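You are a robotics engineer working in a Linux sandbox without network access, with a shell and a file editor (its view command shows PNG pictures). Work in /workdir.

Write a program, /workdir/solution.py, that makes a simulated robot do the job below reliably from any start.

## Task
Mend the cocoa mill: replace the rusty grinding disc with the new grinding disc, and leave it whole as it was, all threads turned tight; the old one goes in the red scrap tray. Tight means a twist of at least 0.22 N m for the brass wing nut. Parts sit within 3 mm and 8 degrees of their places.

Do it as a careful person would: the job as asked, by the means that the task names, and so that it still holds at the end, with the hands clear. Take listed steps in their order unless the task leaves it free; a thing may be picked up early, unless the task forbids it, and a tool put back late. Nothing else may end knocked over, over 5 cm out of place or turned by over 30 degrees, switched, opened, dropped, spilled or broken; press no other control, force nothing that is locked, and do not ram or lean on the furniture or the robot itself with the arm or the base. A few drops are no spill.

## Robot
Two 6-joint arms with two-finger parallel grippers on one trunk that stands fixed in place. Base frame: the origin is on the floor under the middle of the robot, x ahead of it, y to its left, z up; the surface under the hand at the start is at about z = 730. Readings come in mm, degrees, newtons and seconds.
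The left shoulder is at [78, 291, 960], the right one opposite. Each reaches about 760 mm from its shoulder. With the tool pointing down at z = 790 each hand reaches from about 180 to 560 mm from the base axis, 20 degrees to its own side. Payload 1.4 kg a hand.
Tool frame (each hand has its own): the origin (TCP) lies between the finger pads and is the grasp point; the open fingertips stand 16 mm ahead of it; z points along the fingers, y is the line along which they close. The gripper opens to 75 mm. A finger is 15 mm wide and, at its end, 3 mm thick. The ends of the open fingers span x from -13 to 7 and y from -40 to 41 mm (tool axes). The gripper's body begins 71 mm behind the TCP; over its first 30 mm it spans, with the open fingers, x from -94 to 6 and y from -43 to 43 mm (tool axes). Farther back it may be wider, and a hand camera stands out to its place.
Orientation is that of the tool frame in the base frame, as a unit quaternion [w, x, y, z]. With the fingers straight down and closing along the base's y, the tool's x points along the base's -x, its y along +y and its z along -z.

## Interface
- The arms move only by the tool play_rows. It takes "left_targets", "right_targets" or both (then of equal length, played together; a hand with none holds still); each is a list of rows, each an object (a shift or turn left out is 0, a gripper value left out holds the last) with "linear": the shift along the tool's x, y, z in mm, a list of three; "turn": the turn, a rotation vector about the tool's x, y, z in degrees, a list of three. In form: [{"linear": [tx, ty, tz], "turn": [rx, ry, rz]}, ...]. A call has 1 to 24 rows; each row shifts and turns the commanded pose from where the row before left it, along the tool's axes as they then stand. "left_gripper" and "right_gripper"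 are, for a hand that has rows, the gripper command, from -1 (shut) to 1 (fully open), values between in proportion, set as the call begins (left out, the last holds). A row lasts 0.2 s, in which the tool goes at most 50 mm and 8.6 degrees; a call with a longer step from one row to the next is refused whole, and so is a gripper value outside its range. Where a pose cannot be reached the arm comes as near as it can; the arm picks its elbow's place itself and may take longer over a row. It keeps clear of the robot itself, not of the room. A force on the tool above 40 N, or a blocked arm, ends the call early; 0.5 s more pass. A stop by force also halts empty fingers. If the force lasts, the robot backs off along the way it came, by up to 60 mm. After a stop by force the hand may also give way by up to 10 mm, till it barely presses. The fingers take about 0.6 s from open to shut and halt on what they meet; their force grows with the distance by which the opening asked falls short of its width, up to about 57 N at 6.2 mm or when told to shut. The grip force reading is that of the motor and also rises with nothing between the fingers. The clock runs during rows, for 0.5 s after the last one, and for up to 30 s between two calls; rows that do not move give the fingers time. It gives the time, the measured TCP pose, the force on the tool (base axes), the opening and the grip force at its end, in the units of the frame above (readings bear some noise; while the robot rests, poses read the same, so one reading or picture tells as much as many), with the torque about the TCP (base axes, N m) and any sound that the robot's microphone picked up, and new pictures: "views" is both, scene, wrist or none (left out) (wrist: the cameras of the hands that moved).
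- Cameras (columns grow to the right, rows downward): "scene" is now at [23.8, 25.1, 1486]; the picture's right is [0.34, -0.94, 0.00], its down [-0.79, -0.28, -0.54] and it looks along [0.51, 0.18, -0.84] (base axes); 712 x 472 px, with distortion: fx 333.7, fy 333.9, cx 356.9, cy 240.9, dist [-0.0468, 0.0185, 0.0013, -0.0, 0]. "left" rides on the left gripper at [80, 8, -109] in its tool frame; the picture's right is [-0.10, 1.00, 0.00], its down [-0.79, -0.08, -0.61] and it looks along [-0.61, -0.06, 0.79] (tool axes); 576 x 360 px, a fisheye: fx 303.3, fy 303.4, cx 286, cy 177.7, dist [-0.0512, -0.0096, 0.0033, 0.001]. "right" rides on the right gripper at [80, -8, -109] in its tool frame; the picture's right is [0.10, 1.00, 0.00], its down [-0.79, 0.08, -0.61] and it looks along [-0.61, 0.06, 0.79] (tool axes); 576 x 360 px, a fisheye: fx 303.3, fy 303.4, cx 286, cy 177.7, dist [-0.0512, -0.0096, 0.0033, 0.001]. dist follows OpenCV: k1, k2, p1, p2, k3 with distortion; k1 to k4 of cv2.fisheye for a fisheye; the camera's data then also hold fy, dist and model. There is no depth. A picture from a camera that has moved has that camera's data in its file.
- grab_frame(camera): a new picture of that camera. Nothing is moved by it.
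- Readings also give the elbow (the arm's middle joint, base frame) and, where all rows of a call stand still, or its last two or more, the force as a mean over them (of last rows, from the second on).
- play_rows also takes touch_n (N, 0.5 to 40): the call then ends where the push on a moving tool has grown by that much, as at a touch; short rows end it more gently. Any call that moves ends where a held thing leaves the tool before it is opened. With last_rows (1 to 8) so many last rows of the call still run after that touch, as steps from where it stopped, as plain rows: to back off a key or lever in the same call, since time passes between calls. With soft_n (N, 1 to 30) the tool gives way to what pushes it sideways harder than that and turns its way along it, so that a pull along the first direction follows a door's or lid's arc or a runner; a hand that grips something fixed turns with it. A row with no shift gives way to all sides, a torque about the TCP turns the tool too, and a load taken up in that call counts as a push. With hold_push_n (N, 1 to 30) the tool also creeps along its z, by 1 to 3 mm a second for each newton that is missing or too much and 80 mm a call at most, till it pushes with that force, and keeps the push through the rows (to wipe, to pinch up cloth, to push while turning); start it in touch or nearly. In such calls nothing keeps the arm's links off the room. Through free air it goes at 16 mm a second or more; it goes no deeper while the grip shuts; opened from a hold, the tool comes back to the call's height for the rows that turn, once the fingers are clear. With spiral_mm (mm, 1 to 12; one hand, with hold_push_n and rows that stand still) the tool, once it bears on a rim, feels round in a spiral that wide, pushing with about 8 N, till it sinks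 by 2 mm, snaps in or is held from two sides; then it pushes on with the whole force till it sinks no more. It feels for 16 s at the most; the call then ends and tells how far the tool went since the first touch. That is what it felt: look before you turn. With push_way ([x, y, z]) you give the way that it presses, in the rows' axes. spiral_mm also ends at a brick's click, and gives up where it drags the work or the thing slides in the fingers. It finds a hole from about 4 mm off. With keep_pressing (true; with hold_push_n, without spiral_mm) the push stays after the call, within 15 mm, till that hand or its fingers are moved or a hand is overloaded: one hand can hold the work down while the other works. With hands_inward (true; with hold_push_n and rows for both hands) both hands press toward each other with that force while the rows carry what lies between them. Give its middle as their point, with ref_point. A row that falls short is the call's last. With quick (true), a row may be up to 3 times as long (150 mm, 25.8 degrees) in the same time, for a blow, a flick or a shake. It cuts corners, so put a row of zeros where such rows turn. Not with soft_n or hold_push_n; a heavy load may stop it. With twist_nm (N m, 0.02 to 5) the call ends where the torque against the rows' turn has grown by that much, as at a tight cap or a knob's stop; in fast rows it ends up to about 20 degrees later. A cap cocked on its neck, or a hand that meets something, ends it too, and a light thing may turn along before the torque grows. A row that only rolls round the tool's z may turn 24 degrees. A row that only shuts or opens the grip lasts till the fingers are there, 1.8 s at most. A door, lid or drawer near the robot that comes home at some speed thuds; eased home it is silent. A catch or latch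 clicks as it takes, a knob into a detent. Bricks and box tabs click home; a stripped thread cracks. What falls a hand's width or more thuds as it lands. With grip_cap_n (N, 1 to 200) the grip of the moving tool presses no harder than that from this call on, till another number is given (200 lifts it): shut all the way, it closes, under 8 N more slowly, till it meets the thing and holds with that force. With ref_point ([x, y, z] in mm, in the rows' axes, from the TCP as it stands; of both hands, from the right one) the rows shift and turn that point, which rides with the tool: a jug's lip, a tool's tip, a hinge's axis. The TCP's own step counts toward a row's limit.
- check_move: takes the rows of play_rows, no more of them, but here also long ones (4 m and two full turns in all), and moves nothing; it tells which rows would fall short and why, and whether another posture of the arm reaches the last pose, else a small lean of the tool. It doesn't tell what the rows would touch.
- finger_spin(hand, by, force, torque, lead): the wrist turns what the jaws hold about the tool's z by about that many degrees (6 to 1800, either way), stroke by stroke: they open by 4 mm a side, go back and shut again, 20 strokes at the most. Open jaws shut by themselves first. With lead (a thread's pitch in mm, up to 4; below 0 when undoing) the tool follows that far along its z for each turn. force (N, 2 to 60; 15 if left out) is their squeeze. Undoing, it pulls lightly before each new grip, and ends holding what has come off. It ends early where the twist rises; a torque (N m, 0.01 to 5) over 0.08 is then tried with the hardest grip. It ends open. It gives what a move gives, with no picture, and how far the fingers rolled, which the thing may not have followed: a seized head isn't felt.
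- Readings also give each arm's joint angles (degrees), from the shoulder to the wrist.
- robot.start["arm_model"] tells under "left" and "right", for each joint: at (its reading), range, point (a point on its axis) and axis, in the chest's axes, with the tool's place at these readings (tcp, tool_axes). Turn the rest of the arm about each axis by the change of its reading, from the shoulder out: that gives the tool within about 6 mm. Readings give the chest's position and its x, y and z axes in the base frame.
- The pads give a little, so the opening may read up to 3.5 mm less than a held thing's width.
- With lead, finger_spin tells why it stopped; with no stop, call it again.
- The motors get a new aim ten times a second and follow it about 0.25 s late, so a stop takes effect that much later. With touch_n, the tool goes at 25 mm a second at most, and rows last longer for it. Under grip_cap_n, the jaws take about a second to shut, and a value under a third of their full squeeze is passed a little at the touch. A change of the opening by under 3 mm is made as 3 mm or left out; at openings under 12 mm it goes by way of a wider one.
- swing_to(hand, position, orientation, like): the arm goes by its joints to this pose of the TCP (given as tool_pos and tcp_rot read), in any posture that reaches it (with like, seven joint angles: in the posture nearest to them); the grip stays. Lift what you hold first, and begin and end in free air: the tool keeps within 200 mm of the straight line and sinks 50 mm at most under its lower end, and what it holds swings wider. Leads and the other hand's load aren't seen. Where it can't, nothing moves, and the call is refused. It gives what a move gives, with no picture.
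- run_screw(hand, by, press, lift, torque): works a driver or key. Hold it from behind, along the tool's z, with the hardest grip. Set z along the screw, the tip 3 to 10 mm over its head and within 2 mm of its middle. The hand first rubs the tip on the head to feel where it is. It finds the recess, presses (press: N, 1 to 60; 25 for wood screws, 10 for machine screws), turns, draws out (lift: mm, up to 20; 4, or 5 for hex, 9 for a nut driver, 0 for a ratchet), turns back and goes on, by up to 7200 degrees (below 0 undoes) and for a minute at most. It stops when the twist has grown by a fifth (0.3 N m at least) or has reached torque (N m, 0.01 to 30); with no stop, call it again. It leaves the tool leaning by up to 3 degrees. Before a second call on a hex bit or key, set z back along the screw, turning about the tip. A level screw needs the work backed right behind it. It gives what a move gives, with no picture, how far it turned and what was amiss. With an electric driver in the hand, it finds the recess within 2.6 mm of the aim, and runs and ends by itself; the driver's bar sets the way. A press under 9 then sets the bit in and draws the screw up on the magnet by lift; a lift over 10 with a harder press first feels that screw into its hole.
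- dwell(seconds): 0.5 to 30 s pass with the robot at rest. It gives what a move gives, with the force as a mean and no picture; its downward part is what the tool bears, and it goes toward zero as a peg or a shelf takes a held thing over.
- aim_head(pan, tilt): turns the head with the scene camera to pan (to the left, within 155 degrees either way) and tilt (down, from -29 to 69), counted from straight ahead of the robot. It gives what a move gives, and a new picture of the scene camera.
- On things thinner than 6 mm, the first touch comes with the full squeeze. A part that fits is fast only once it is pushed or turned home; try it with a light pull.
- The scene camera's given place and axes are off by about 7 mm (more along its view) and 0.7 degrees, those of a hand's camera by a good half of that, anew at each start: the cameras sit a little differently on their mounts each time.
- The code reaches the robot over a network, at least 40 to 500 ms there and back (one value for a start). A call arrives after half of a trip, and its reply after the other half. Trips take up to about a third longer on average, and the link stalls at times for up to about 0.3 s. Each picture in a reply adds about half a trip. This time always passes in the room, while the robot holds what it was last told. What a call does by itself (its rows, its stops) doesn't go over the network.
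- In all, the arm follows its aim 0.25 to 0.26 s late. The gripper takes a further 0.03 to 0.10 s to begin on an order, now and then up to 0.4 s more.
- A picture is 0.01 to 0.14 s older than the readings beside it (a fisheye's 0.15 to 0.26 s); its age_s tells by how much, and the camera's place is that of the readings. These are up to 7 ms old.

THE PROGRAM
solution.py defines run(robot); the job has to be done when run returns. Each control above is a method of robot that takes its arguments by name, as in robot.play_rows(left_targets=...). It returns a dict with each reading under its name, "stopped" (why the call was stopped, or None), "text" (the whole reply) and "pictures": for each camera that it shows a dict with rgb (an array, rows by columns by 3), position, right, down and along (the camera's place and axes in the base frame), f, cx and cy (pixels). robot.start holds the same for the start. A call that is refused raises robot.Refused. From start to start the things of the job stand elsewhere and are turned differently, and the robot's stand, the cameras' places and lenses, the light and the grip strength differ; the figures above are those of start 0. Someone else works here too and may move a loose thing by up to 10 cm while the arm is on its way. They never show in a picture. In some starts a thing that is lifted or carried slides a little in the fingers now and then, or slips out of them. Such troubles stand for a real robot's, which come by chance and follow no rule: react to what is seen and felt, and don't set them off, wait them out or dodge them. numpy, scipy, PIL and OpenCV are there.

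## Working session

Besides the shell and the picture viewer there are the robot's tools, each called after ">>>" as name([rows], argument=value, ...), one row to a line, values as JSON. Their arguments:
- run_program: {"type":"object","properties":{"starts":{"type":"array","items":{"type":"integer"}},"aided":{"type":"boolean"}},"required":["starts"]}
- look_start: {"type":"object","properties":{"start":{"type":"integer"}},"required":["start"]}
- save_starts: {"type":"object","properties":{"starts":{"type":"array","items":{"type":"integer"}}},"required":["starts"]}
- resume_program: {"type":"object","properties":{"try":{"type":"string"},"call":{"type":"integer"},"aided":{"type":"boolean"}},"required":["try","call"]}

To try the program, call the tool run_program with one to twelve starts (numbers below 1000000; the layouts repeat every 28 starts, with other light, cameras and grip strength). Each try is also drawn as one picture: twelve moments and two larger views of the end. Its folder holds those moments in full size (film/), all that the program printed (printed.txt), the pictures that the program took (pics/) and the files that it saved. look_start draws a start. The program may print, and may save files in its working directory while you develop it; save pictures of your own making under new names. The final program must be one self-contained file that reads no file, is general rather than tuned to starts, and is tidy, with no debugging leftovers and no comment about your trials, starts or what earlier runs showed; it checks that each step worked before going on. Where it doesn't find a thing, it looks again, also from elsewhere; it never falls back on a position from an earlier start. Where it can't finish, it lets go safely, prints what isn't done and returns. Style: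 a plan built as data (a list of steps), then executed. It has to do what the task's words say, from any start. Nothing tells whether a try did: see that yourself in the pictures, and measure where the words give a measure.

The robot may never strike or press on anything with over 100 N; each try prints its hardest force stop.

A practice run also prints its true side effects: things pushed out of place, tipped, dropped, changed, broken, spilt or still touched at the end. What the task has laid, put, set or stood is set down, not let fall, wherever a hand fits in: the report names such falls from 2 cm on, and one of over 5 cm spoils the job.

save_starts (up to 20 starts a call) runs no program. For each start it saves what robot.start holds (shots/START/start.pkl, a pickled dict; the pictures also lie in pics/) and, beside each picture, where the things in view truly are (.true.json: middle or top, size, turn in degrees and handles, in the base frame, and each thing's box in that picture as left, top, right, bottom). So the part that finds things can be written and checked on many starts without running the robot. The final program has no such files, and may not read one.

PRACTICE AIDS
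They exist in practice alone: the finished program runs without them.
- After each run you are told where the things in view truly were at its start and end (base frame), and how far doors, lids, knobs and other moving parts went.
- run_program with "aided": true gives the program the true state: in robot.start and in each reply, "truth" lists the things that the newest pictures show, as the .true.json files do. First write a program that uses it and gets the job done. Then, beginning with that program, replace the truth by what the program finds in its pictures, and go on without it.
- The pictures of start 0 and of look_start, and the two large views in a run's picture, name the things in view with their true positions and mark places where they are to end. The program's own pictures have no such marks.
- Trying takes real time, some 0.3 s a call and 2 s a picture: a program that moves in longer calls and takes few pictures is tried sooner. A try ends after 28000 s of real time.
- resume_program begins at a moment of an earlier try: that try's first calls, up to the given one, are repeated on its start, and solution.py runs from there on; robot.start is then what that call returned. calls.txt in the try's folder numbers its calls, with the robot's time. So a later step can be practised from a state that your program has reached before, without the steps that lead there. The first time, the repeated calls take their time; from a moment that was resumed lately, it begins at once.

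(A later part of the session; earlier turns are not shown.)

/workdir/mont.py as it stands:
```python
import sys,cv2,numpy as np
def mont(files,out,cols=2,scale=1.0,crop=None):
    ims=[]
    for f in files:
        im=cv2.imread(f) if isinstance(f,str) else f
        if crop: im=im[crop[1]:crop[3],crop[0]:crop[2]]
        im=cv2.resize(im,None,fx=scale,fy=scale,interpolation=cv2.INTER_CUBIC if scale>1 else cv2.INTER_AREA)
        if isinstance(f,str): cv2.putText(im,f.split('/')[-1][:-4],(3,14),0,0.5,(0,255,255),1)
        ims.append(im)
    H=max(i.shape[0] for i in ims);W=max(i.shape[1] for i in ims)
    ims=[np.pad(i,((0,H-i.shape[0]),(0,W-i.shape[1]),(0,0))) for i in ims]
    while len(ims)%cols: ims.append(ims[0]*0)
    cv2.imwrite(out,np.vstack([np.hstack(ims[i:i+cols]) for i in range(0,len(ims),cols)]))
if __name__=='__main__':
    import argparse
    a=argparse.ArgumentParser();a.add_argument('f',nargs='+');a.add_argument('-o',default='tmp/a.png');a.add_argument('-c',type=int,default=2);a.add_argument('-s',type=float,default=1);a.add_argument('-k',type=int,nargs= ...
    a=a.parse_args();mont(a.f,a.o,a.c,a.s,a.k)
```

View /workdir/tmp/a.png

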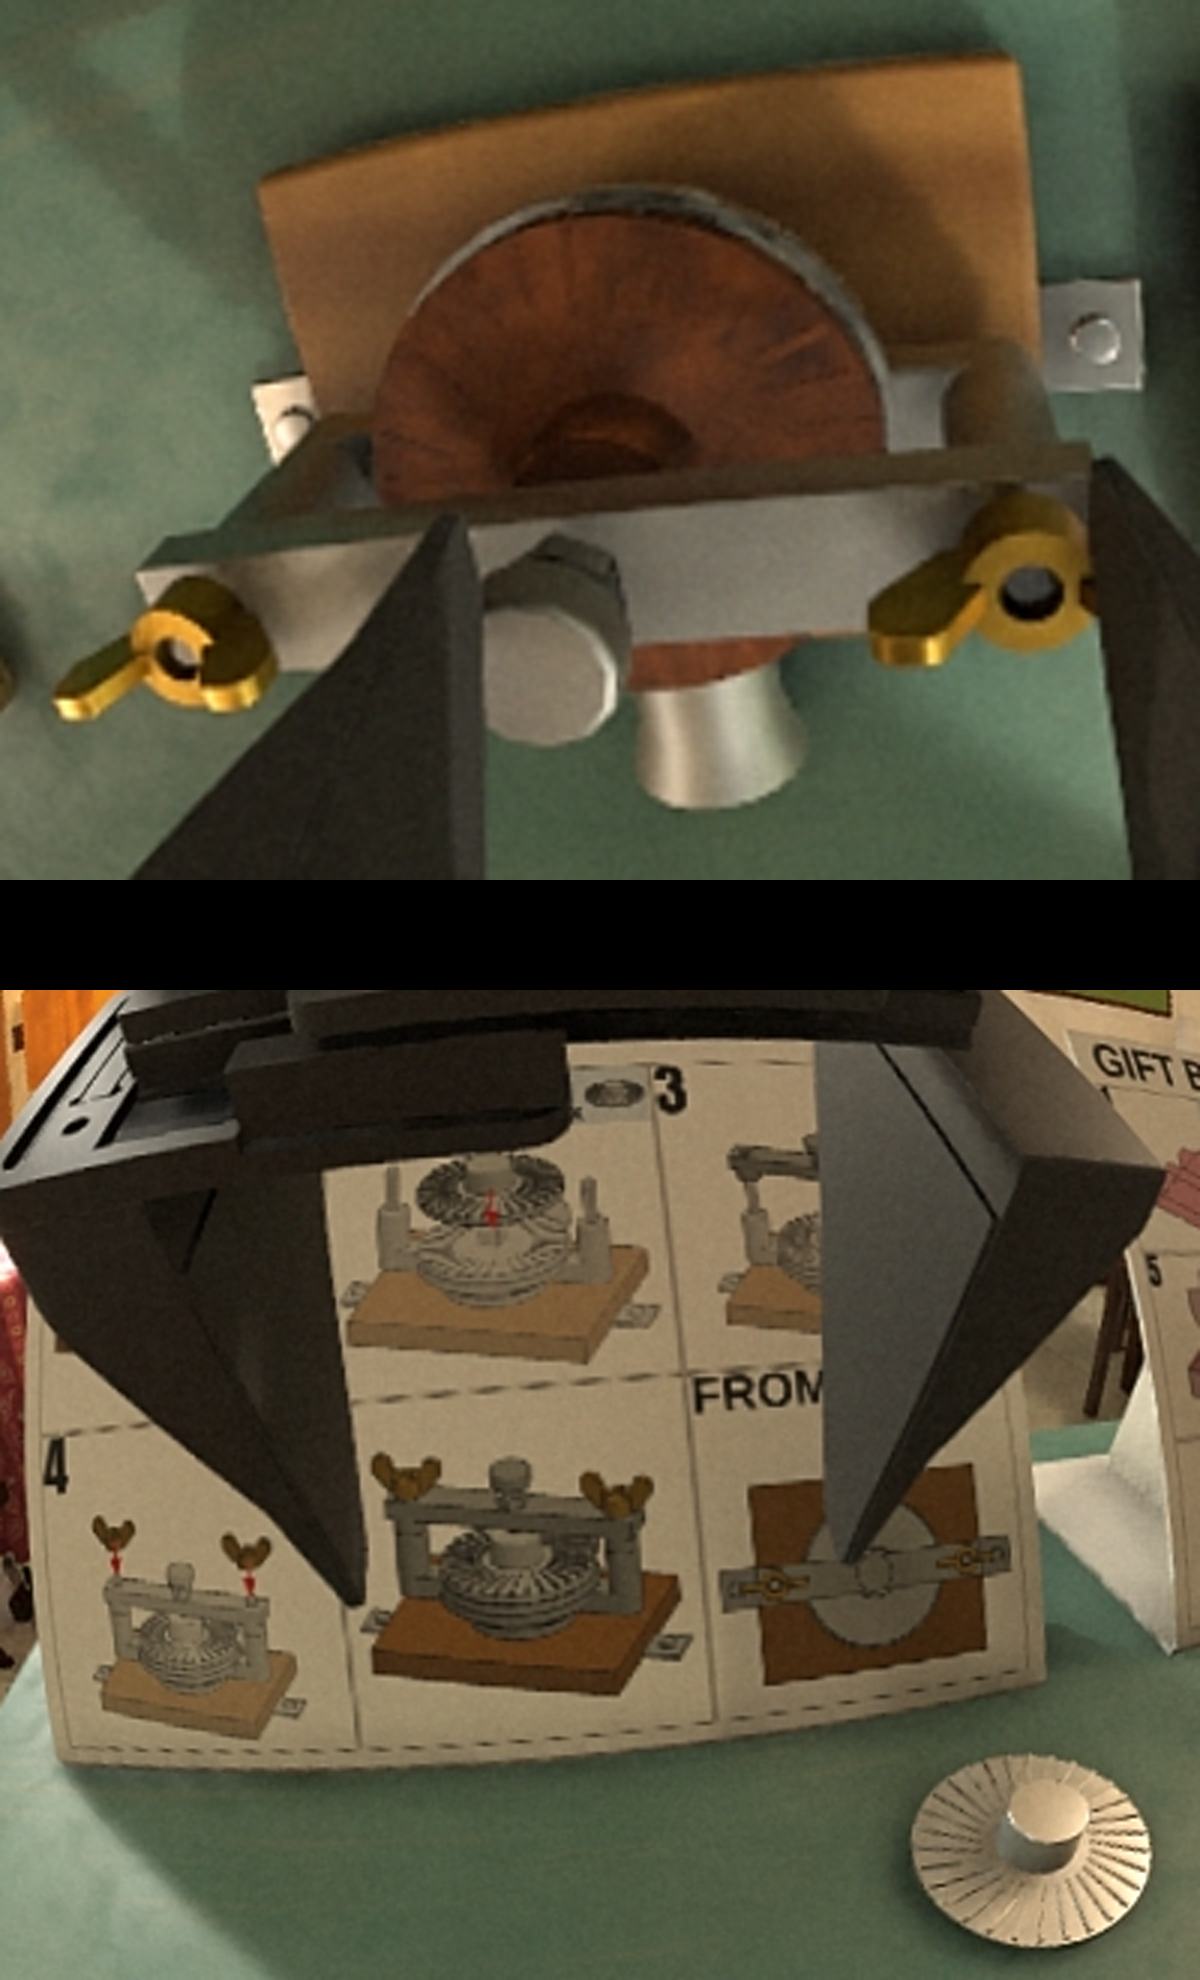

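View /workdir/runs/003_start3/film.png

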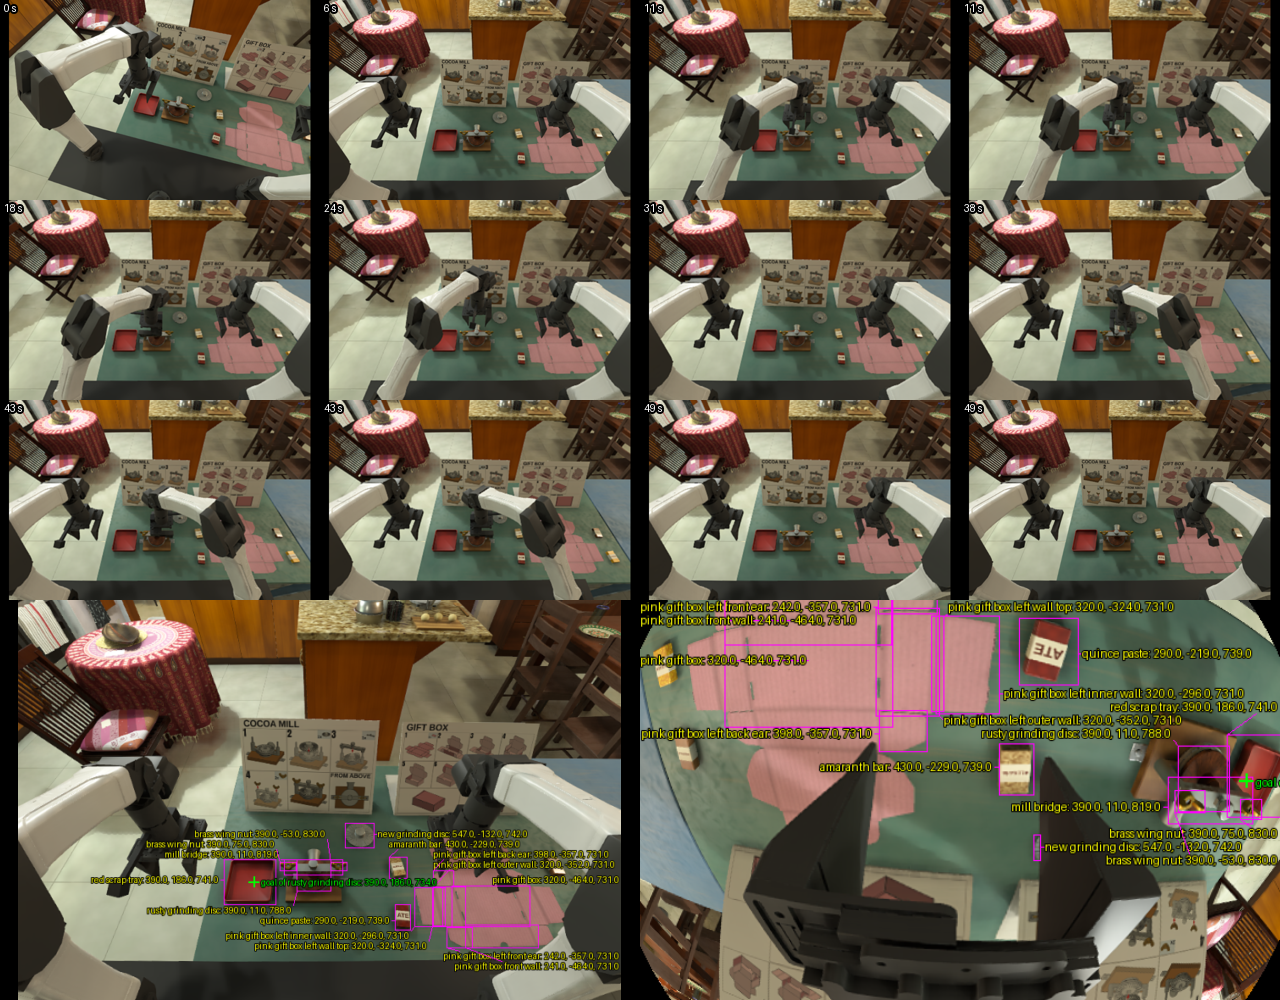

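```bash
cd /workdir; mkdir -p src; cat > src/a_geo.py <<'E'
import numpy as np
import cv2
from scipy import ndimage
from scipy.spatial.transform import Rotation

UP = np.array([0.0, 0.0, 1.0])


def rot(vector):
    """Rotation matrix of a rotation vector in degrees."""
    return cv2.Rodrigues(np.radians(np.asarray(vector, float)))[0]


def rotvec(matrix):
    """Rotation vector in degrees of a rotation matrix."""
    return Rotation.from_matrix(matrix).as_rotvec(degrees=True)


def pose(position=(0, 0, 0), turn=None):
    T = np.eye(4)
    T[:3, 3] = position
    if turn is not None:
        T[:3, :3] = turn if np.ndim(turn) == 2 else rot(turn)
    return T


def inv(T):
    return pose(-T[:3, :3].T @ T[:3, 3], T[:3, :3].T)


def apply(T, points):
    return np.asarray(points, float) @ T[:3, :3].T + T[:3, 3]


def unit(v):
    return v / np.maximum(np.linalg.norm(v, axis=-1, keepdims=True), 1e-9)


def wrap(angle, period=360.0):
    return (angle + period / 2) % period - period / 2


class Chain:
    """An arm's kinematics in the base frame."""

    USED = [0, 1, 3, 4, 5, 6]

    def __init__(self, start, side):
        model = start["arm_model"][side]
        chest = pose(start["chest position"], np.array(start["chest axes"]).T)
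        self.zero = np.array(model["at"])[self.USED]
        self.limits = np.array(model["range"])[self.USED]
        self.points = apply(chest, model["point"])[self.USED]
        self.axes = unit((np.array(model["axis"]) @ chest[:3, :3].T)[self.USED])
        axes = Rotation.from_matrix(np.array(model["tool_axes"]).T).as_matrix()
        self.tool = chest @ pose(model["tcp"], axes)
        self.base = self.points[0]

    def forward(self, q):
        """The tool's pose, and each joint's axis and a point on it."""
        T, points, axes = np.eye(4), [], []
        for point, axis, turn in zip(self.points, self.axes, q - self.zero):
            points.append(apply(T, point))
            axes.append(T[:3, :3] @ axis)
            R = rot(axis * turn)
            T = T @ pose(point - R @ point, R)
        return T @ self.tool, np.array(points), np.array(axes)

    def solve(self, T, q=None):
        """Joint angles for a pose, and how many degrees they stay within their limits."""
        q = self.zero.copy() if q is None else np.array(q, float)
        for _ in range(40):
            now, points, axes = self.forward(q)
            miss = np.r_[T[:3, 3] - now[:3, 3], 3 * rotvec(T[:3, :3] @ now[:3, :3].T)]
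            if np.abs(miss).max() < 0.05:
                return q, min((q - self.limits[:, 0]).min(), (self.limits[:, 1] - q).min())
            J = np.vstack([np.radians(np.cross(axes, now[:3, 3] - points).T), 3 * axes.T])
            step = np.linalg.solve(J.T @ J + 0.01 * np.eye(6), J.T @ miss)
            q += step * min(1, 25 / np.abs(step).max())
            q[2] = max(q[2], 15)
        return q, -20 - np.linalg.norm(miss)
E
cat > t1.py <<'E'
exec(open('src/a_geo.py').read())
import pickle
st=pickle.load(open('shots/3/start.pkl','rb'))
log=pickle.load(open('runs/003_start3/log.pkl','rb'))
def Rq(q): return Rotation.from_quat([q[1],q[2],q[3],q[0]]).as_matrix()
np.set_printoptions(precision=1,suppress=True,linewidth=150)
for h in ['left','right']:
    c=Chain(st,h)
    e=[]
    for r in log:
        T=c.forward(np.array(r[h+'_joint angles'])[c.USED])[0]
        e.append(np.r_[T[:3,3]-r[h+'_tool_pos'],rotvec(T[:3,:3]@Rq(r[h+'_tcp_rot']).T)])
    print(np.abs(e).max(0))
    T,P,A=c.forward(np.array([0,0,90,90,90,0.]));print(T.round(2));print(P,A)
c=Chain(st,'left')
DOWN=np.diag([-1.,1,-1])
for z in (755,836,880,930):
  for tilt in (0,10,20,30,40):
    row=[]
    for yaw in (0,45,90,110):
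        best=0
        for r in range(400,760,5):
            q,m=c.solve(pose((60+r,300,z),rot((0,0,yaw))@rot((0,-tilt,0))@DOWN),[0,40,70,60,90,yaw])
            if m>2 and q[2]>22: best=r
            elif best: break
        row.append(best)
    print(z,tilt,row)
E
python3 t1.py
```

```text
[0.6 0.6 0.5 0.1 0.1 0.1]
[[  -1.     0.     0.   281.2]
 [   0.     1.     0.   300. ]
 [  -0.     0.    -1.  1043.8]
 [   0.     0.     0.     1. ]]
[[  60.2  300.1  919.2]
 [  80.2  300.1  960.1]
 [  80.2  300.1 1224.1]
 [ 325.2  300.  1284.1]
 [ 364.7  300.1 1210.1]
 [ 325.2  300.  1174.8]] [[ 0.  0. -1.]
 [ 0.  1.  0.]
 [ 0.  1.  0.]
 [ 0.  1.  0.]
 [ 1. -0.  0.]
 [-0. -0.  1.]]
[0.6 0.3 0.4 0.1 0.1 0.2]
[[  -1.     0.    -0.   281.1]
 [   0.     1.    -0.  -299.9]
 [   0.    -0.    -1.  1043.8]
 [   0.     0.     0.     1. ]]
[[  60.  -299.9  919.2]
 [  80.  -299.9  960.1]
 [  80.  -299.9 1224.1]
 [ 325.1 -299.9 1284.1]
 [ 364.5 -300.  1210.1]
 [ 325.1 -300.  1174.8]] [[ 0.  0.  1.]
 [ 0.  1.  0.]
 [ 0.  1.  0.]
 [ 0.  1.  0.]
 [-1.  0.  0.]
 [-0. -0. -1.]]
755 0 [485, 500, 530, 545]
755 10 [530, 530, 530, 530]
755 20 [570, 560, 530, 515]
755 30 [615, 590, 525, 0]
755 40 [655, 615, 520, 0]
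836 0 [475, 485, 515, 535]
836 10 [515, 515, 520, 515]
836 20 [560, 550, 515, 495]
836 30 [605, 580, 510, 0]
836 40 [645, 610, 505, 0]
880 0 [460, 470, 500, 515]
880 10 [505, 505, 500, 495]
880 20 [550, 535, 500, 470]
880 30 [590, 565, 490, 0]
880 40 [635, 595, 480, 0]
930 0 [425, 440, 470, 485]
930 10 [485, 480, 465, 455]
930 20 [530, 515, 465, 420]
930 30 [575, 545, 455, 0]
930 40 [620, 580, 435, 0]
```

```bash
cd /workdir; cat > src/z_dev.py <<'E'


import pickle as _pk, traceback as _tb, time as _tm
np.set_printoptions(precision=1, suppress=True, linewidth=170)
class _Log:
    def __init__(s, robot):
        s._r = robot; s.start = robot.start; s.Refused = robot.Refused
        s._f = open('log.pkl', 'wb'); s.n = 0; s._put('start', {}, robot.start)
    def _put(s, name, kw, r):
        r = dict(r)
        if r.get('pictures'):
            r['pictures'] = {c: {**p, 'rgb': cv2.imencode('.png', p['rgb'])[1]} for c, p in r['pictures'].items()}
        _pk.dump((s.n, name, kw, r), s._f); s._f.flush()
    def note(s, tag, **kw):
        _pk.dump((s.n, 'note', tag, kw), s._f); s._f.flush()
    def __getattr__(s, name):
        def call(**kw):
            r = getattr(s._r, name)(**kw); s.n += 1; s._put(name, kw, r); return r
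        return call
_run = run
def run(robot):
    _run(_Log(robot))
E
cat > lg.py <<'E'
import pickle,glob,cv2,numpy as np
np.set_printoptions(precision=1,suppress=True,linewidth=170)
def load(run=None):
    d=sorted(glob.glob(f'runs/{int(run):03d}_*'))[0] if run is not None else sorted(glob.glob('runs/*'))[-1]
    f=open(d+'/log.pkl','rb');out=[]
    while True:
        try: e=pickle.load(f)
        except Exception: break
        if e[1]!='note':
            for p in (e[3].get('pictures') or {}).values(): p['rgb']=cv2.imdecode(p['rgb'],1)
        out.append(e)
    return out
E
cat > src/x1.py <<'E'

DOWN=np.diag([-1.,1,-1])
def quat(q): return Rotation.from_quat([q[1],q[2],q[3],q[0]]).as_matrix()
def tool(p,yaw=0,tilt=0): return pose(p,rot((0,0,yaw))@rot((0,-tilt,0))@DOWN)
class Arm:
    def __init__(s,robot,h):
        s.robot=robot;s.h=h;s.r=robot.start;s.cmd=s.read.copy();s.chain=Chain(robot.start,h)
    @property
    def read(s): return pose(s.r[s.h+'_tool_pos'],quat(s.r[s.h+'_tcp_rot']))
    def go(s,T,views='none',grip=None,rest=2,**kw):
        q,m=s.chain.solve(T,np.array(s.r[s.h+'_joint angles'])[Chain.USED])
        if m<1: print('unreachable',T[:3,3],m); return None
        d=T[:3,3]-s.cmd[:3,3]; rv=rotvec(s.cmd[:3,:3].T@T[:3,:3])
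        n=int(max(np.linalg.norm(d)/30,np.linalg.norm(rv)/8))+1
        rows=[];Rc=s.cmd[:3,:3]
        for i in range(n):
            rows.append({'linear':(Rc.T@d/n).tolist(),'turn':(rv/n).tolist()}); Rc=Rc@rot(rv/n)
        rows+=[{}]*min(rest,24-n)
        if grip is not None: kw[s.h+'_gripper']=grip
        s.r=r=s.robot.play_rows(**{s.h+'_targets':rows},views=views,**kw); s.cmd=T.copy()
        h=s.h
        print(s.robot.n,h[0],T[:3,3],'e',s.read[:3,3]-T[:3,3],rotvec(s.read[:3,:3]@T[:3,:3].T),'dq',np.array(r[h+'_joint angles'])[Chain.USED]-q,'F',r[h+'_contact_force'],r[h+'_width'],r['stopped'] or '')
        return r
def run(robot):
    M=np.array([t for t in robot.start['truth'] if t['name']=='mill bridge'][0]['centre'])
    L,R=Arm(robot,'left'),Arm(robot,'right')
    L.go(tool((300,300,950)));R.go(tool((300,-300,950)))
    for a,s in ((L,1),(R,-1)):
        for g in (1,0,-0.5,-1,1):
            a.go(tool((330,200*s,850),-30*s,0),views='wrist',grip=g,rest=5)
        a.go(tool((300,200*s,950)))
        for d,yaw,tilt in (((20,0,90),0,10),((20,0,45),0,10),((0,64*s,45),-30*s,10),((0,64*s,45),50*s,10),((0,64*s,45),-110*s,10),((0,-64*s,45),-30*s,10),((-30,0,50),0,-20),((0,40*s,50),-70*s,-10)):
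            a.go(tool(M+d,yaw,tilt),views='wrist')
        T=tool(M+(0,64*s,45),-30*s,10); a.go(T)
        for d in [(1,0,0)]*5+[(-1,0,0)]*7+[(0,1,0)]*5+[(0,-1,0)]*7+[(0,0,1)]*5+[(0,0,-1)]*7 if s==1 else []:
            a.go(pose(d)@a.cmd,rest=0)
        a.go(tool((300,300*s,950)))
    # one hand seen by the other
    L.go(tool((330,90,900),-90,0))
    for yaw in (0,90):
        R.go(tool((330,-110,920),90,50))
        L.go(tool((330,110,900),-yaw,0))
        robot.grab_frame(camera='right')
    R.go(tool((300,-300,950)));L.go(tool((300,300,950)))
E
cat src/a_geo.py src/x1.py src/z_dev.py > solution.py
```

```text
(no output)
```

>>> run_program(starts=[1], aided=true)

```text
start 1: the program ran to its end; ended at 130 s after 78 calls; force stops 0; side effects: none; picture: runs/004_start1/film.png
truly, at the start (base frame, mm): new grinding disc middle [467.0, -174.0, 742.0], turned 149.0 degrees; mill bridge middle [340.0, -39.0, 819.0], turned -90.0 degrees; brass wing nut middle [340.0, 25.0, 830.0], turned -90.0 degrees; brass wing nut middle [340.0, -103.0, 830.0], turned -90.0 degrees; rusty grinding disc middle [340.0, -39.0, 788.0], turned -90.0 degrees; red scrap tray top [340.0, 136.0, 734.0], turned -90.0 degrees; amaranth bar middle [380.0, -279.0, 739.0], turned -173.0 degrees; quince paste middle [240.0, -269.0, 739.0], turned 174.0 degrees; red scrap tray middle [340.0, 136.0, 741.0], turned -90.0 degrees; pink gift box left inner wall middle [270.0, -346.0, 731.0], turned to 0.0 degrees (shut 90.0, open 0.0); pink gift box left wall top middle [270.0, -374.0, 731.0], turned to 0.0 degrees (shut 90.0, open 0.0); pink gift box left back ear middle [348.0, -407.0, 731.0], turned to 0.0 degrees (shut 90.0, open 0.0); pink gift box left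 outer wall middle [270.0, -402.0, 731.0], turned to -0.0 degrees (shut 90.0, open 0.0); pink gift box left lid wing middle [430.0, -417.0, 731.0], turned to 0.0 degrees (shut 90.0, open 0.0); pink gift box left front ear middle [192.0, -407.0, 731.0], turned to -0.0 degrees (shut 90.0, open 0.0); pink gift box back wall middle [349.0, -514.0, 731.0], turned to -0.0 degrees (shut 90.0, open 0.0)
truly, at the end (base frame, mm): new grinding disc middle [467.0, -174.0, 742.0], turned 149.0 degrees; mill bridge middle [340.0, -39.0, 819.0], turned -90.0 degrees; brass wing nut middle [340.0, 25.0, 830.0], turned -90.0 degrees; brass wing nut middle [340.0, -103.0, 830.0], turned -90.0 degrees; rusty grinding disc middle [340.0, -39.0, 788.0], turned -90.0 degrees; red scrap tray top [340.0, 136.0, 734.0], turned -90.0 degrees; quince paste middle [240.0, -269.0, 739.0], turned 174.0 degrees; pink gift box left inner wall middle [270.0, -346.0, 731.0], turned to 0.0 degrees (shut 90.0, open 0.0); amaranth bar middle [380.0, -279.0, 739.0], turned -173.0 degrees; pink gift box left wall top middle [270.0, -374.0, 731.0], turned to 0.0 degrees (shut 90.0, open 0.0); pink gift box left outer wall middle [270.0, -402.0, 731.0], turned to -0.0 degrees (shut 90.0, open 0.0); pink gift box left back ear middle [348.0, -407.0, 731.0], turned to 0.0 degrees (shut 90.0, open 0.0); pink gift box left front ear middle [192.0, -407.0, 731.0], turned to -0.0 degrees (shut 90.0, open 0.0); red scrap tray middle [340.0, 136.0, 741.0], turned -90.0 degrees; pink gift box left lid wing middle [430.0, -417.0, 731.0], turned to 0.0 degrees (shut 90.0, open 0.0); pink gift box middle [270.0, -514.0, 731.0], turned -90.0 degrees
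truly, parts that move: pink gift box left inner wall turns from 90 (shut) to 0 (open) degrees: 0 at the start, 0 to 0 on the way, 0 at the end; pink gift box left wall top turns from 90 (shut) to 0 (open) degrees: 0 at the start, 0 to 0 on the way, 0 at the end; pink gift box left back ear turns from 90 (shut) to 0 (open) degrees: 0 at the start, 0 to 0 on the way, 0 at the end; pink gift box left outer wall turns from 90 (shut) to 0 (open) degrees: -0 at the start, -0 to -0 on the way, -0 at the end; pink gift box left lid wing turns from 90 (shut) to 0 (open) degrees: 0 at the start, 0 to 0 on the way, 0 at the end; pink gift box left front ear turns from 90 (shut) to 0 (open) degrees: -0 at the start, -0 to -0 on the way, -0 at the end; pink gift box back wall turns from 90 (shut) to 0 (open) degrees: -0 at the start, -0 to -0 on the way, -0 at the end
  850.] e [-1.4  1.1  2.9] [ 0.4  0.1 -0.7] dq [-0.1 -0.5 -0.   0.5 -0.5  0.7] F [-2.2, -0.9, 0.6] 19.0 
57 r [ 330. -200.  850.] e [-1.3  1.   2.9] [ 0.4  0.1 -0.7] dq [-0.1 -0.5 -0.   0.5 -0.4  0.7] F [-2.1, -1.9, 0.6] 0.0 
58 r [ 330. -200.  850.] e [-1.2  1.   2.9] [ 0.4  0.1 -0.7] dq [-0.1 -0.4 -0.1  0.5 -0.4  0.7] F [-1.9, -0.7, -0.1] 75.0 
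59 r [ 300. -200.  950.] e [-2.3  2.1 -4.4] [0.  1.1 0.7] dq [ 0.4  0.7  0.4 -0.1 -0.4 -0.3] F [-1.0, 0.6, -2.6] 75.0 
60 r [360. -39. 909.] e [-4.2 -1.   2.6] [0.4 0.7 0.6] dq [ 0.  -0.6  0.4  0.5 -0.9 -0.6] F [-4.8, -5.1, -1.0] 75.0 
61 r [360. -39. 864.] e [1.2 2.5 7.5] [ 0.9 -0.1  0.5] dq [-0.1 -0.5 -1.   0.9 -0.7 -0.5] F [1.0, -0.1, 1.2] 75.0 
62 r [ 340. -103.  864.] e [ 2.2  0.3 -3.7] [-0.8  0.4 -0.6] dq [-0.   1.3 -1.   0.4  0.5  0.7] F [2.5, 3.2, -0.3] 75.0 
63 r [ 340. -103.  864.] e [ 0.4  4.  -4.3] [0.6 0.5 1. ] dq [ 0.1  1.  -0.3 -0.7 -0.8 -0.9] F [3.5, 2.9, -0.6] 75.0 
64 r [ 340. -103.  864.] e [ 3.2 -2.3 -3.7] [-0.8 -0.1 -1.3] dq [-0.2  0.9 -0.3 -0.5  0.7  1. ] F [2.7, 0.9, -1.4] 75.0 
65 r [340.  25. 864.] e [ 1.1 -0.7  4.2] [ 0.7 -0.   0.3] dq [-0.3 -0.9  0.4 -0.2 -0.7 -0.6] F [-4.2, -6.7, -0.6] 75.0 
66 r [310. -39. 869.] e [ 1.3 -0.6  4.2] [ 0.  -1.4  0.9] dq [ 0.3 -1.1  0.3 -0.3  0.9 -0.3] F [-5.6, -4.5, -1.1] 75.0 
67 r [340. -79. 869.] e [-1.7 -0.9 -6.3] [-0.3  1.1 -1.4] dq [-0.3  1.2 -0.3  0.3 -0.7  1. ] F [4.7, 4.0, -0.8] 75.0 
68 r [ 340. -103.  864.] e [ 0.6 -1.3 -4.1] [-1.2  0.3  0.6] dq [ 0.2  1.  -0.4  0.3  0.6 -0.6] F [4.3, 3.2, -0.3] 75.0 
69 r [ 300. -300.  950.] e [-2.6 -2.  -7. ] [-0.6  1.3 -0.7] dq [-0.2  0.7  1.  -0.5  0.6  0.5] F [-0.5, 0.1, -2.3] 75.0 
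70 l [330.  90. 900.] e [-2.9  2.8  0.9] [-0.2  0.4  0.9] dq [-0.2 -0.7  0.6  0.2 -0.4  0.6] F [-3.1, 3.5, -0.4] 75.0 
71 r [ 330. -110.  920.] e [ 0.6 -4.8  1.2] [-0.9 -0.1 -1.3] dq [-0.4 -0.8  0.3  0.2  1.1  0.7] F [-1.9, -0.1, -0.3] 75.0 
72 l [330. 110. 900.] e [ 0.  -1.9 -5.4] [ 0.5  1.1 -1.1] dq [ 0.3  1.7 -1.   0.5 -0.2 -0.8] F [5.4, -3.2, -0.8] 75.0 
74 r [ 330. -110.  920.] e [ 0.6 -4.5  1.2] [-0.8 -0.2 -1. ] dq [-0.4 -0.8  0.2  0.2  1.   0.6] F [-2.2, -0.2, 0.2] 75.0 
75 l [330. 110. 900.] e [-0.4  0.5 -5.2] [0.4 0.9 1. ] dq [-0.2  1.2 -0.3  0.1 -0.3  0.8] F [4.1, -4.5, -0.6] 75.0 
77 r [ 300. -300.  950.] e [-2.9  4.2 -2.1] [ 0.8 -0.3  1. ] dq [ 0.5 -0.9  1.3 -0.7 -0.8 -0.5] F [-4.0, -0.5, -1.5] 75.0 
78 l [300. 300. 950.] e [ 3.4  1.2 -2. ] [ 0.5 -0.2 -0.5] dq [ 0.1  0.6 -0.2 -0.6  0.4 -0.4] F [2.8, 0.6, 1.5] 75.0
```

```bash
cd /workdir; sed -n 1,54p runs/004_start1/printed.txt | cut -c1-140; python3 - <<'E'
from lg import *
from mont import mont
L=load(4)
pics=[(e[0],c,p) for e in L for c,p in (e[3].get('pictures') or {}).items()]
print([(n,c) for n,c,p in pics])
D={(n,c):p['rgb'][...,::-1] for n,c,p in pics}
mont([D[3,'left'],D[5,'left'],D[6,'left'],D[57,'right'],D[73,'right'],D[76,'right']],'tmp/a.png',2,1.3)
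E
```

```text
1 l [300. 300. 950.] e [2.3 2.8 4. ] [ 0.3 -0.5  0.5] dq [-0.4 -0.1 -0.9  0.4  0.4  0.1] F [0.9, -0.1, 1.4] 75.0 
2 r [ 300. -300.  950.] e [ 0.5  2.6 -1.1] [ 0.5  0.6 -0.5] dq [ 0.2  0.6 -0.3  0.3 -0.4  0.6] F [4.5, 0.0, 1.6] 75.0 
3 l [330. 200. 850.] e [-0.2  1.7  2.3] [-0.1 -0.4  0.6] dq [-0.3 -0.7  0.4 -0.1 -0.   0.3] F [-0.6, 0.6, 1.7] 75.0 
4 l [330. 200. 850.] e [-0.3  1.9  2.3] [-0.2 -0.3  0.6] dq [-0.4 -0.7  0.4 -0.1 -0.   0.3] F [-1.8, -0.2, 0.8] 38.0 
5 l [330. 200. 850.] e [-0.2  2.   2.3] [-0.2 -0.3  0.7] dq [-0.4 -0.7  0.4 -0.1 -0.   0.3] F [-1.9, 0.7, 1.2] 19.0 
6 l [330. 200. 850.] e [-0.2  2.   2.2] [-0.2 -0.3  0.7] dq [-0.4 -0.7  0.4 -0.1 -0.   0.3] F [-2.7, 1.2, 1.0] 0.0 
7 l [330. 200. 850.] e [-0.1  2.   2.2] [-0.2 -0.3  0.7] dq [-0.4 -0.7  0.4 -0.1 -0.   0.3] F [-1.9, 1.2, 1.6] 75.0 
8 l [300. 200. 950.] e [-1.8 -0.5 -6.1] [ 0.3  0.8 -1. ] dq [ 0.3  0.7  0.8 -0.6 -0.  -0.7] F [0.4, -0.9, -1.6] 75.0 
9 l [360. -39. 909.] e [1.1 0.5 4.7] [-0.9  0.  -0.3] dq [-0.3 -0.8  0.3 -0.3 -0.7 -0.6] F [-6.2, 6.0, -2.3] 75.0 
10 l [360. -39. 864.] e [ 2.  -2.5 10.5] [-1.  -0.2 -0.3] dq [-0.1 -0.5 -1.4  1.1 -0.6 -0.4] F [0.7, -0.2, 0.9] 75.0 
11 l [340.  25. 864.] e [ 1.4 -4.2 -6.8] [-0.2  0.5  0.7] dq [ 0.1  1.4 -0.7 -0.6 -0.3  0.8] F [4.5, -4.6, -1.2] 75.0 
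12 l [340.  25. 864.] e [-1.2 -3.5 -6.6] [ 0.1  1.  -1. ] dq [ 0.2  1.5 -0.7 -0.1 -0.6 -0.7] F [2.7, -3.4, -1.2] 75.0 
13 l [340.  25. 864.] e [ 3.3  0.5 -5.9] [0.6 0.  1. ] dq [-0.2  1.2 -0.4 -0.5  0.5  0.9] F [3.7, -3.5, -0.4] 75.0 
14 l [ 340. -103.  864.] e [2.2 0.5 8.6] [-1.1 -0.2 -0.2] dq [-0.4 -1.3  0.4 -0.2 -0.6 -0.6] F [-4.7, 9.2, -1.5] 75.0 
unreachable [310. -39. 869.] -2.0752168642670057
15 l [340.   1. 869.] e [ 0.6 -6.9  1.3] [-1.1 -0.3  0.5] dq [ 0.2  0.6 -1.7  0.1 -0.7  0.6] F [2.2, -4.3, 1.4] 75.0 
16 l [340.  25. 864.] e [-1.8 -1.2 -6.7] [ 0.9  1.  -0.9] dq [ 0.3  1.5 -0.7  0.4 -0.1 -0.6] F [4.2, -4.3, -0.9] 75.0 
17 l [341.  25. 864.] e [-2.7 -1.3 -6.7] [ 0.8  0.8 -0.8] dq [ 0.4  1.3 -0.4  0.3 -0.1 -0.4] F [3.3, -2.7, -0.7] 75.0 
18 l [342.  25. 864.] e [-3.7 -1.3 -6.7] [ 0.8  0.8 -0.8] dq [ 0.5  1.2 -0.3  0.2 -0.1 -0.3] F [1.8, -3.6, -0.8] 75.0 
19 l [343.  25. 864.] e [-4.4 -1.  -6.7] [ 0.8  0.7 -0.8] dq [ 0.5  1.  -0.   0.1 -0.1 -0.2] F [0.6, -2.1, -0.7] 75.0 
20 l [344.  25. 864.] e [-3.9  0.1 -6.5] [ 0.8  0.9 -0.6] dq [ 0.4  0.9  0.2  0.  -0.  -0.2] F [0.9, -0.9, -0.4] 75.0 
21 l [345.  25. 864.] e [-4.3  0.7 -6.5] [ 0.8  0.8 -0.3] dq [ 0.3  0.7  0.4 -0.  -0.  -0.1] F [0.4, 0.5, -0.8] 75.0 
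22 l [344.  25. 864.] e [-3.3  0.7 -6.4] [ 0.8  0.8 -0.3] dq [ 0.2  0.9  0.2  0.  -0.  -0.2] F [0.1, -1.2, -1.3] 75.0 
23 l [343.  25. 864.] e [-2.3  0.6 -6.4] [ 0.8  0.8 -0.3] dq [ 0.1  1.  -0.1  0.1 -0.1 -0.3] F [1.5, -1.5, -1.1] 75.0 
24 l [342.  25. 864.] e [-1.6  0.4 -6.3] [ 0.8  0.8 -0.4] dq [ 0.1  1.2 -0.3  0.2 -0.1 -0.3] F [2.2, -3.0, -0.9] 75.0 
25 l [341.  25. 864.] e [-0.9  0.3 -6.3] [ 0.8  0.8 -0.4] dq [ 0.1  1.3 -0.5  0.3 -0.1 -0.4] F [4.7, -3.0, -0.6] 75.0 
26 l [340.  25. 864.] e [-0.3  0.6 -6.6] [ 0.8  0.8 -0.6] dq [ 0.   1.4 -0.6  0.3 -0.1 -0.5] F [3.4, -5.5, -0.3] 75.0 
27 l [339.  25. 864.] e [ 0.5 -0.4 -6.8] [ 0.8  0.8 -0.6] dq [ 0.   1.5 -0.8  0.4 -0.1 -0.6] F [4.7, -3.3, -0.5] 75.0 
28 l [338.  25. 864.] e [-0.2  0.7 -7.4] [ 1.   0.9 -0.4] dq [-0.1  1.6 -0.6  0.3 -0.1 -0.6] F [5.2, -4.2, -0.5] 75.0 
29 l [338.  26. 864.] e [-0.9  0.8 -7.9] [ 1.   1.1 -0.4] dq [ 0.   1.5 -0.5  0.3 -0.1 -0.5] F [4.6, -4.7, -1.4] 75.0 
30 l [338.  27. 864.] e [-1.   0.7 -7. ] [ 1.   0.9 -0.4] dq [ 0.   1.4 -0.5  0.4 -0.1 -0.4] F [5.7, -4.6, -0.1] 75.0 
31 l [338.  28. 864.] e [-0.3 -0.1 -6.2] [ 0.8  0.8 -0.3] dq [ 0.1  1.4 -0.7  0.5 -0.1 -0.3] F [4.5, -4.4, -0.3] 75.0 
32 l [338.  29. 864.] e [-0.7 -0.4 -6.2] [ 0.9  0.8 -0.2] dq [ 0.2  1.5 -0.7  0.6 -0.1 -0.2] F [4.7, -4.7, -0.1] 75.0 
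33 l [338.  30. 864.] e [-0.7 -1.  -6.2] [ 0.9  0.8 -0.2] dq [ 0.2  1.5 -1.   0.7 -0.1 -0.1] F [4.2, -5.1, -0.4] 75.0 
34 l [338.  29. 864.] e [-1.   0.  -6.2] [ 0.9  0.8 -0.2] dq [ 0.2  1.4 -0.6  0.5 -0.1 -0.2] F [4.4, -4.0, -1.5] 75.0 
35 l [338.  28. 864.] e [-1.5  0.8 -6.3] [ 0.8  0.9 -0.3] dq [ 0.1  1.2 -0.4  0.4 -0.1 -0.3] F [4.0, -4.2, -0.3] 75.0 
36 l [338.  27. 864.] e [-1.5  1.7 -6.3] [ 0.8  0.9 -0.3] dq [ 0.   1.1 -0.2  0.4 -0.1 -0.4] F [3.0, -1.9, -0.8] 75.0 
37 l [338.  26. 864.] e [-1.9  2.4 -6.3] [ 0.8  0.9 -0.3] dq [-0.1  0.9  0.   0.2 -0.1 -0.5] F [2.0, -2.3, -1.3] 75.0 
38 l [338.  25. 864.] e [-2.4  3.  -6. ] [ 0.8  0.9 -0.4] dq [-0.1  0.8  0.3  0.2 -0.1 -0.6] F [0.9, -0.8, -0.5] 75.0 
39 l [338.  24. 864.] e [-2.4  3.9 -6. ] [ 0.8  0.9 -0.4] dq [-0.2  0.6  0.5  0.1 -0.2 -0.6] F [2.0, 0.6, -0.4] 75.0 
40 l [338.  23. 864.] e [-2.6  4.6 -5.9] [ 0.8  0.9 -0.3] dq [-0.3  0.5  0.7  0.1 -0.2 -0.6] F [-0.7, 1.6, -2.6] 75.0 
41 l [338.  23. 865.] e [-2.6  4.5 -6.8] [ 0.8  0.9 -0.3] dq [-0.2  0.6  0.9 -0.1 -0.2 -0.6] F [-0.8, 1.4, -2.2] 75.0 
42 l [338.  23. 866.] e [-2.4  4.5 -7.7] [ 0.8  0.9 -0.3] dq [-0.2  0.6  0.9 -0.3 -0.2 -0.6] F [-0.3, 0.8, -1.6] 75.0 
43 l [338.  23. 867.] e [-2.3  4.3 -8.5] [ 0.7  0.9 -0.3] dq [-0.2  0.7  1.  -0.5 -0.2 -0.5] F [-0.6, 1.8, -1.7] 75.0 
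44 l [338.  23. 868.] e [-2.1  4.1 -8.6] [ 0.7  0.9 -0.3] dq [-0.2  0.8  1.  -0.5 -0.2 -0.6] F [-0.6, 1.4, -2.9] 75.0 
45 l [338.  23. 869.] e [-2.4  4.4 -9.5] [ 0.8  0.9 -0.3] dq [-0.2  0.7  1.1 -0.6 -0.2 -0.6] F [0.0, 0.7, -2.6] 75.0 
46 l [338.  23. 868.] e [-2.5  4.3 -8.4] [ 0.8  0.9 -0.3] dq [-0.2  0.7  1.  -0.4 -0.2 -0.5] F [-0.7, 2.0, -2.0] 75.0 
47 l [338.  23. 867.] e [-1.9  3.6 -6.9] [ 0.7  0.9 -0.3] dq [-0.2  0.6  0.6 -0.2 -0.2 -0.5] F [-0.8, 1.6, -1.7] 75.0 
48 l [338.  23. 866.] e [-1.8  3.5 -5.8] [ 0.7  0.9 -0.3] dq [-0.2  0.5  0.5 -0.  -0.2 -0.5] F [-0.5, 1.1, -1.5] 75.0 
49 l [338.  23. 865.] e [-1.8  3.5 -4.8] [ 0.7  0.9 -0.3] dq [-0.2  0.5  0.4  0.2 -0.2 -0.5] F [0.4, 0.8, -1.0] 75.0 
50 l [338.  23. 864.] e [-1.8  3.4 -3.8] [ 0.7  0.9 -0.3] dq [-0.2  0.5  0.2  0.4 -0.2 -0.5] F [-0.4, 0.1, 0.5] 75.0 
51 l [338.  23. 863.] e [-1.7  3.2 -2.8] [ 0.7  0.8 -0.3] dq [-0.2  0.4  0.1  0.6 -0.2 -0.5] F [-0.2, 0.2, -0.9] 75.0 
52 l [338.  23. 862.] e [-1.6  3.2 -1.8] [ 0.7  0.8 -0.2] dq [-0.2  0.4 -0.   0.8 -0.2 -0.5] F [-0.5, 1.1, -0.6] 75.0 
53 l [300. 300. 950.] e [-2.2 -0.9 -7.2] [0.5 0.9 0.7] dq [ 0.3  0.7  1.2 -0.9  0.4  1. ] F [1.6, 0.5, -2.3] 75.0 
[(0, 'scene'), (0, 'right'), (0, 'left'), (3, 'left'), (4, 'left'), (5, 'left'), (6, 'left'), (7, 'left'), (9, 'left'), (10, 'left'), (11, 'left'), (12, 'left'), (13, 'left'), (14, 'left'), (15, 'left'), (54, 'right'), (55, 'right'), (56, 'right'), (57, 'right'), (58, 'right'), (60, 'right'), (61, 'right'), (62, 'right'), (63, 'right'), (64, 'right'), (65, 'right'), (66, 'right'), (67, 'right'), (73, 'right'), (76, 'right')]
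```

View /workdir/tmp/a.png

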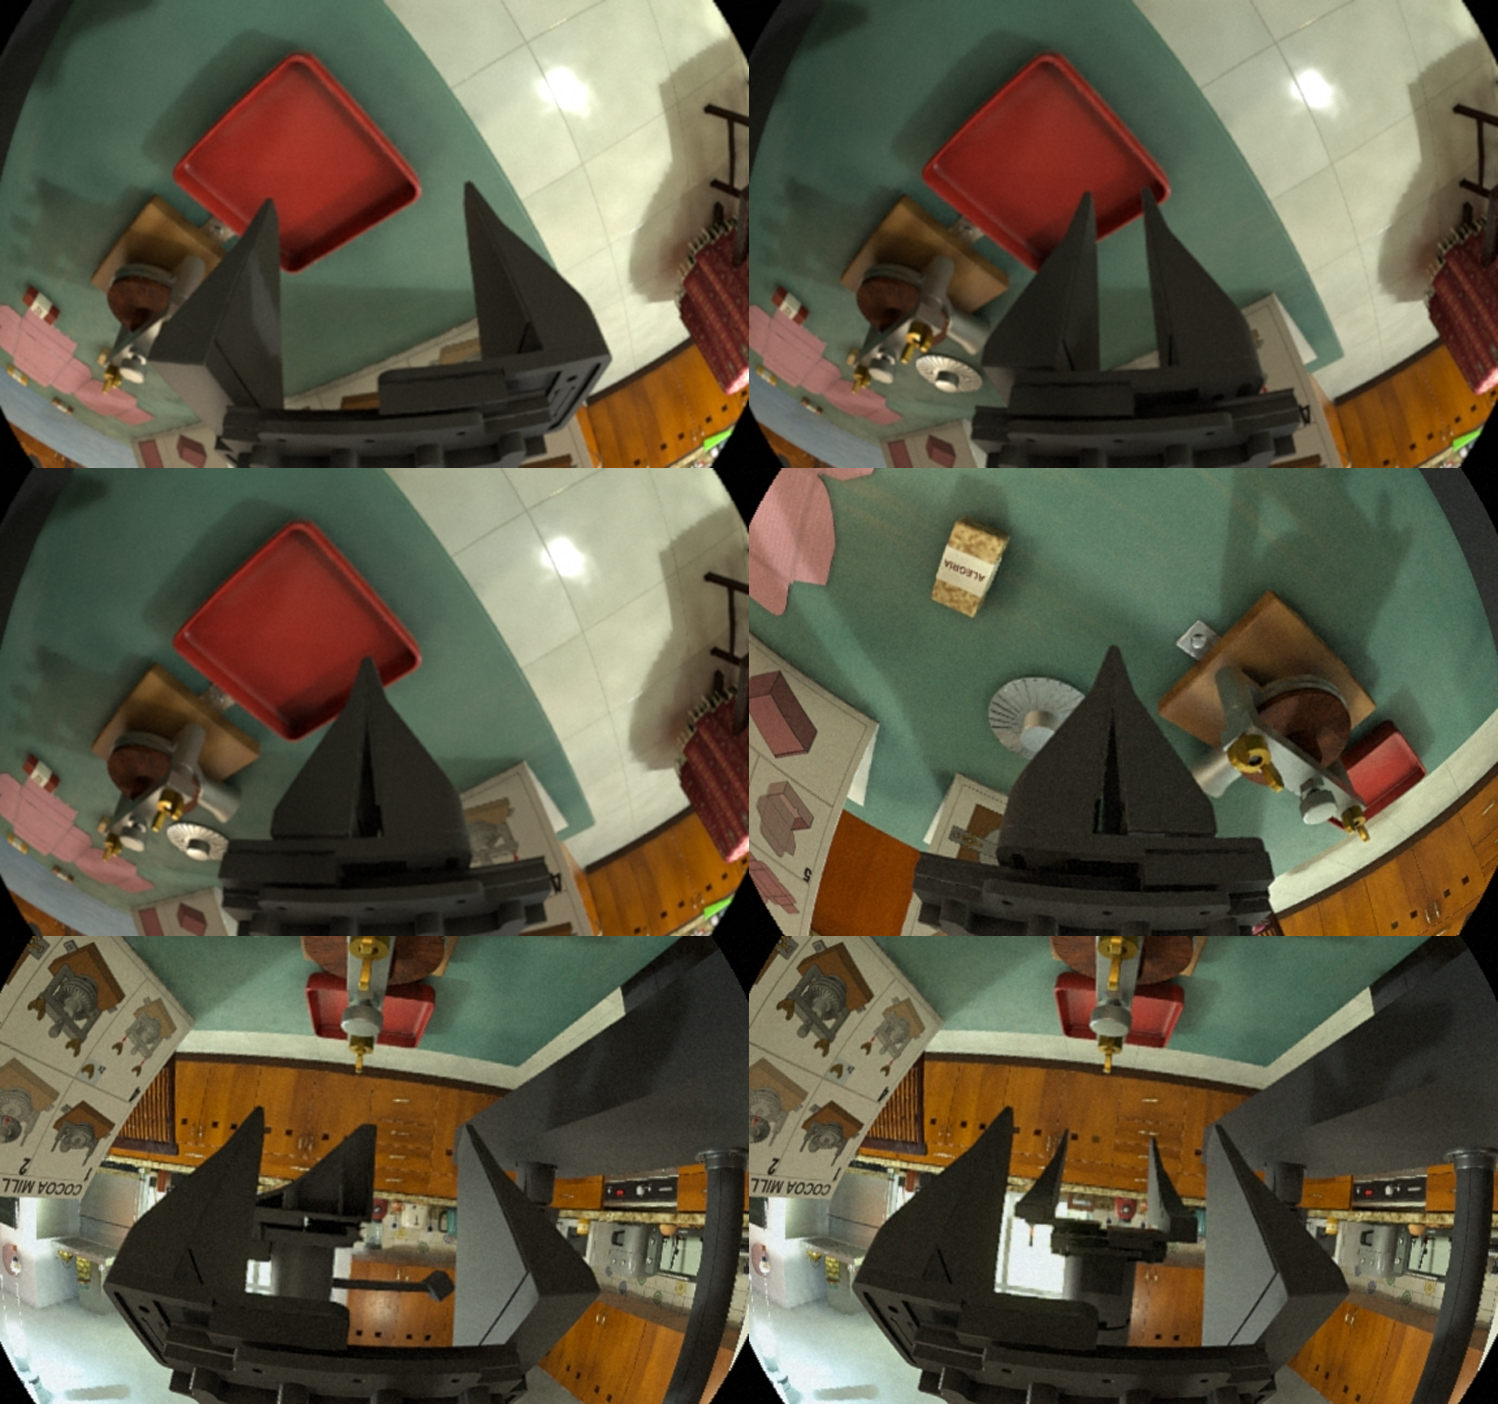

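```bash
cd /workdir; cat > src/b_cam.py <<'E'


class Lens:
    """Projection of a camera: x to the picture's right, y down, z along the view."""

    def __init__(self, picture):
        self.focal = np.array([picture["f"], picture.get("fy", picture["f"])])
        self.centre = np.array([picture["cx"], picture["cy"]])
        self.dist = np.r_[np.asarray(picture.get("dist", []), float), np.zeros(5)]
        self.fisheye = picture.get("model") == "fisheye"
        self.height, self.width = picture["rgb"].shape[:2]
        self._rays = None

    def project(self, P):
        k = self.dist
        if self.fisheye:
            r = np.maximum(np.hypot(P[..., 0], P[..., 1]), 1e-9)
            t = np.minimum(np.arctan2(r, P[..., 2]), 1.5)
            t2 = t * t
            scale = t * (1 + t2 * (k[0] + t2 * (k[1] + t2 * (k[2] + t2 * k[3])))) / r
            return P[..., :2] * scale[..., None] * self.focal + self.centre
        xy = np.clip(P[..., :2] / np.maximum(P[..., 2:], 1e-6), -2, 2)
        x, y = xy[..., 0], xy[..., 1]
        r2 = x * x + y * y
        g = 1 + r2 * (k[0] + r2 * (k[1] + r2 * k[4]))
        u = x * g + 2 * k[2] * x * y + k[3] * (r2 + 2 * x * x)
        v = y * g + k[2] * (r2 + 2 * y * y) + 2 * k[3] * x * y
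        return np.stack([u, v], -1) * self.focal + self.centre

    def ray(self, pixels):
        goal = (np.asarray(pixels, float) - self.centre) / self.focal
        guess = goal.copy()
        for _ in range(8):
            if self.fisheye:
                t = np.maximum(np.linalg.norm(guess, axis=-1, keepdims=True), 1e-9)
                P = np.concatenate([guess * np.sin(t) / t, np.cos(t)], -1)
            else:
                P = np.concatenate([guess, np.ones_like(guess[..., :1])], -1)
            guess += goal - (self.project(P) - self.centre) / self.focal
        return unit(P)

    def rays(self):
        if self._rays is None:
            self._rays = self.ray(np.dstack(np.meshgrid(np.arange(self.width), np.arange(self.height))))
        return self._rays

    def shows(self, pixels, margin=2):
        return ((pixels[..., 0] >= margin) & (pixels[..., 0] <= self.width - 1 - margin)
                & (pixels[..., 1] >= margin) & (pixels[..., 1] <= self.height - 1 - margin))


def camera_pose(picture):
    axes = np.array([picture["right"], picture["down"], picture["along"]], float).T
    return pose(picture["position"], Rotation.from_matrix(axes).as_matrix())
E
cat > t2.py <<'E'
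exec(open('src/a_geo.py').read());exec(open('src/b_cam.py').read())
from lg import *
from mont import mont
L=load(4)
D={e[0]:p for e in L[1:] for c,p in (e[3].get('pictures') or {}).items()}
def zoom(n,box,s):
    im=D[n]['rgb'][box[1]:box[3],box[0]:box[2],::-1]
    im=np.clip((im/255.)**0.7*255,0,255).astype(np.uint8)
    im=cv2.resize(im,None,fx=s,fy=s,interpolation=cv2.INTER_CUBIC)
    for x in range(-(-box[0]//20)*20,box[2],20):
        X=int((x-box[0]+.5)*s);cv2.line(im,(X,0),(X,8),(0,255,255));cv2.putText(im,str(x),(X-12,20),0,.4,(0,255,255))
    for y in range(-(-box[1]//20)*20,box[3],20):
        Y=int((y-box[1]+.5)*s);cv2.line(im,(0,Y),(8,Y),(0,255,255));cv2.putText(im,str(y),(10,Y+4),0,.4,(0,255,255))
    return im
if __name__=='__main__':
    mont([zoom(61,(130,0,450,200),4),zoom(57,(290,80,490,300),4)],'tmp/a.png',1)
E
python3 t2.py
```

```text
(no output)
```

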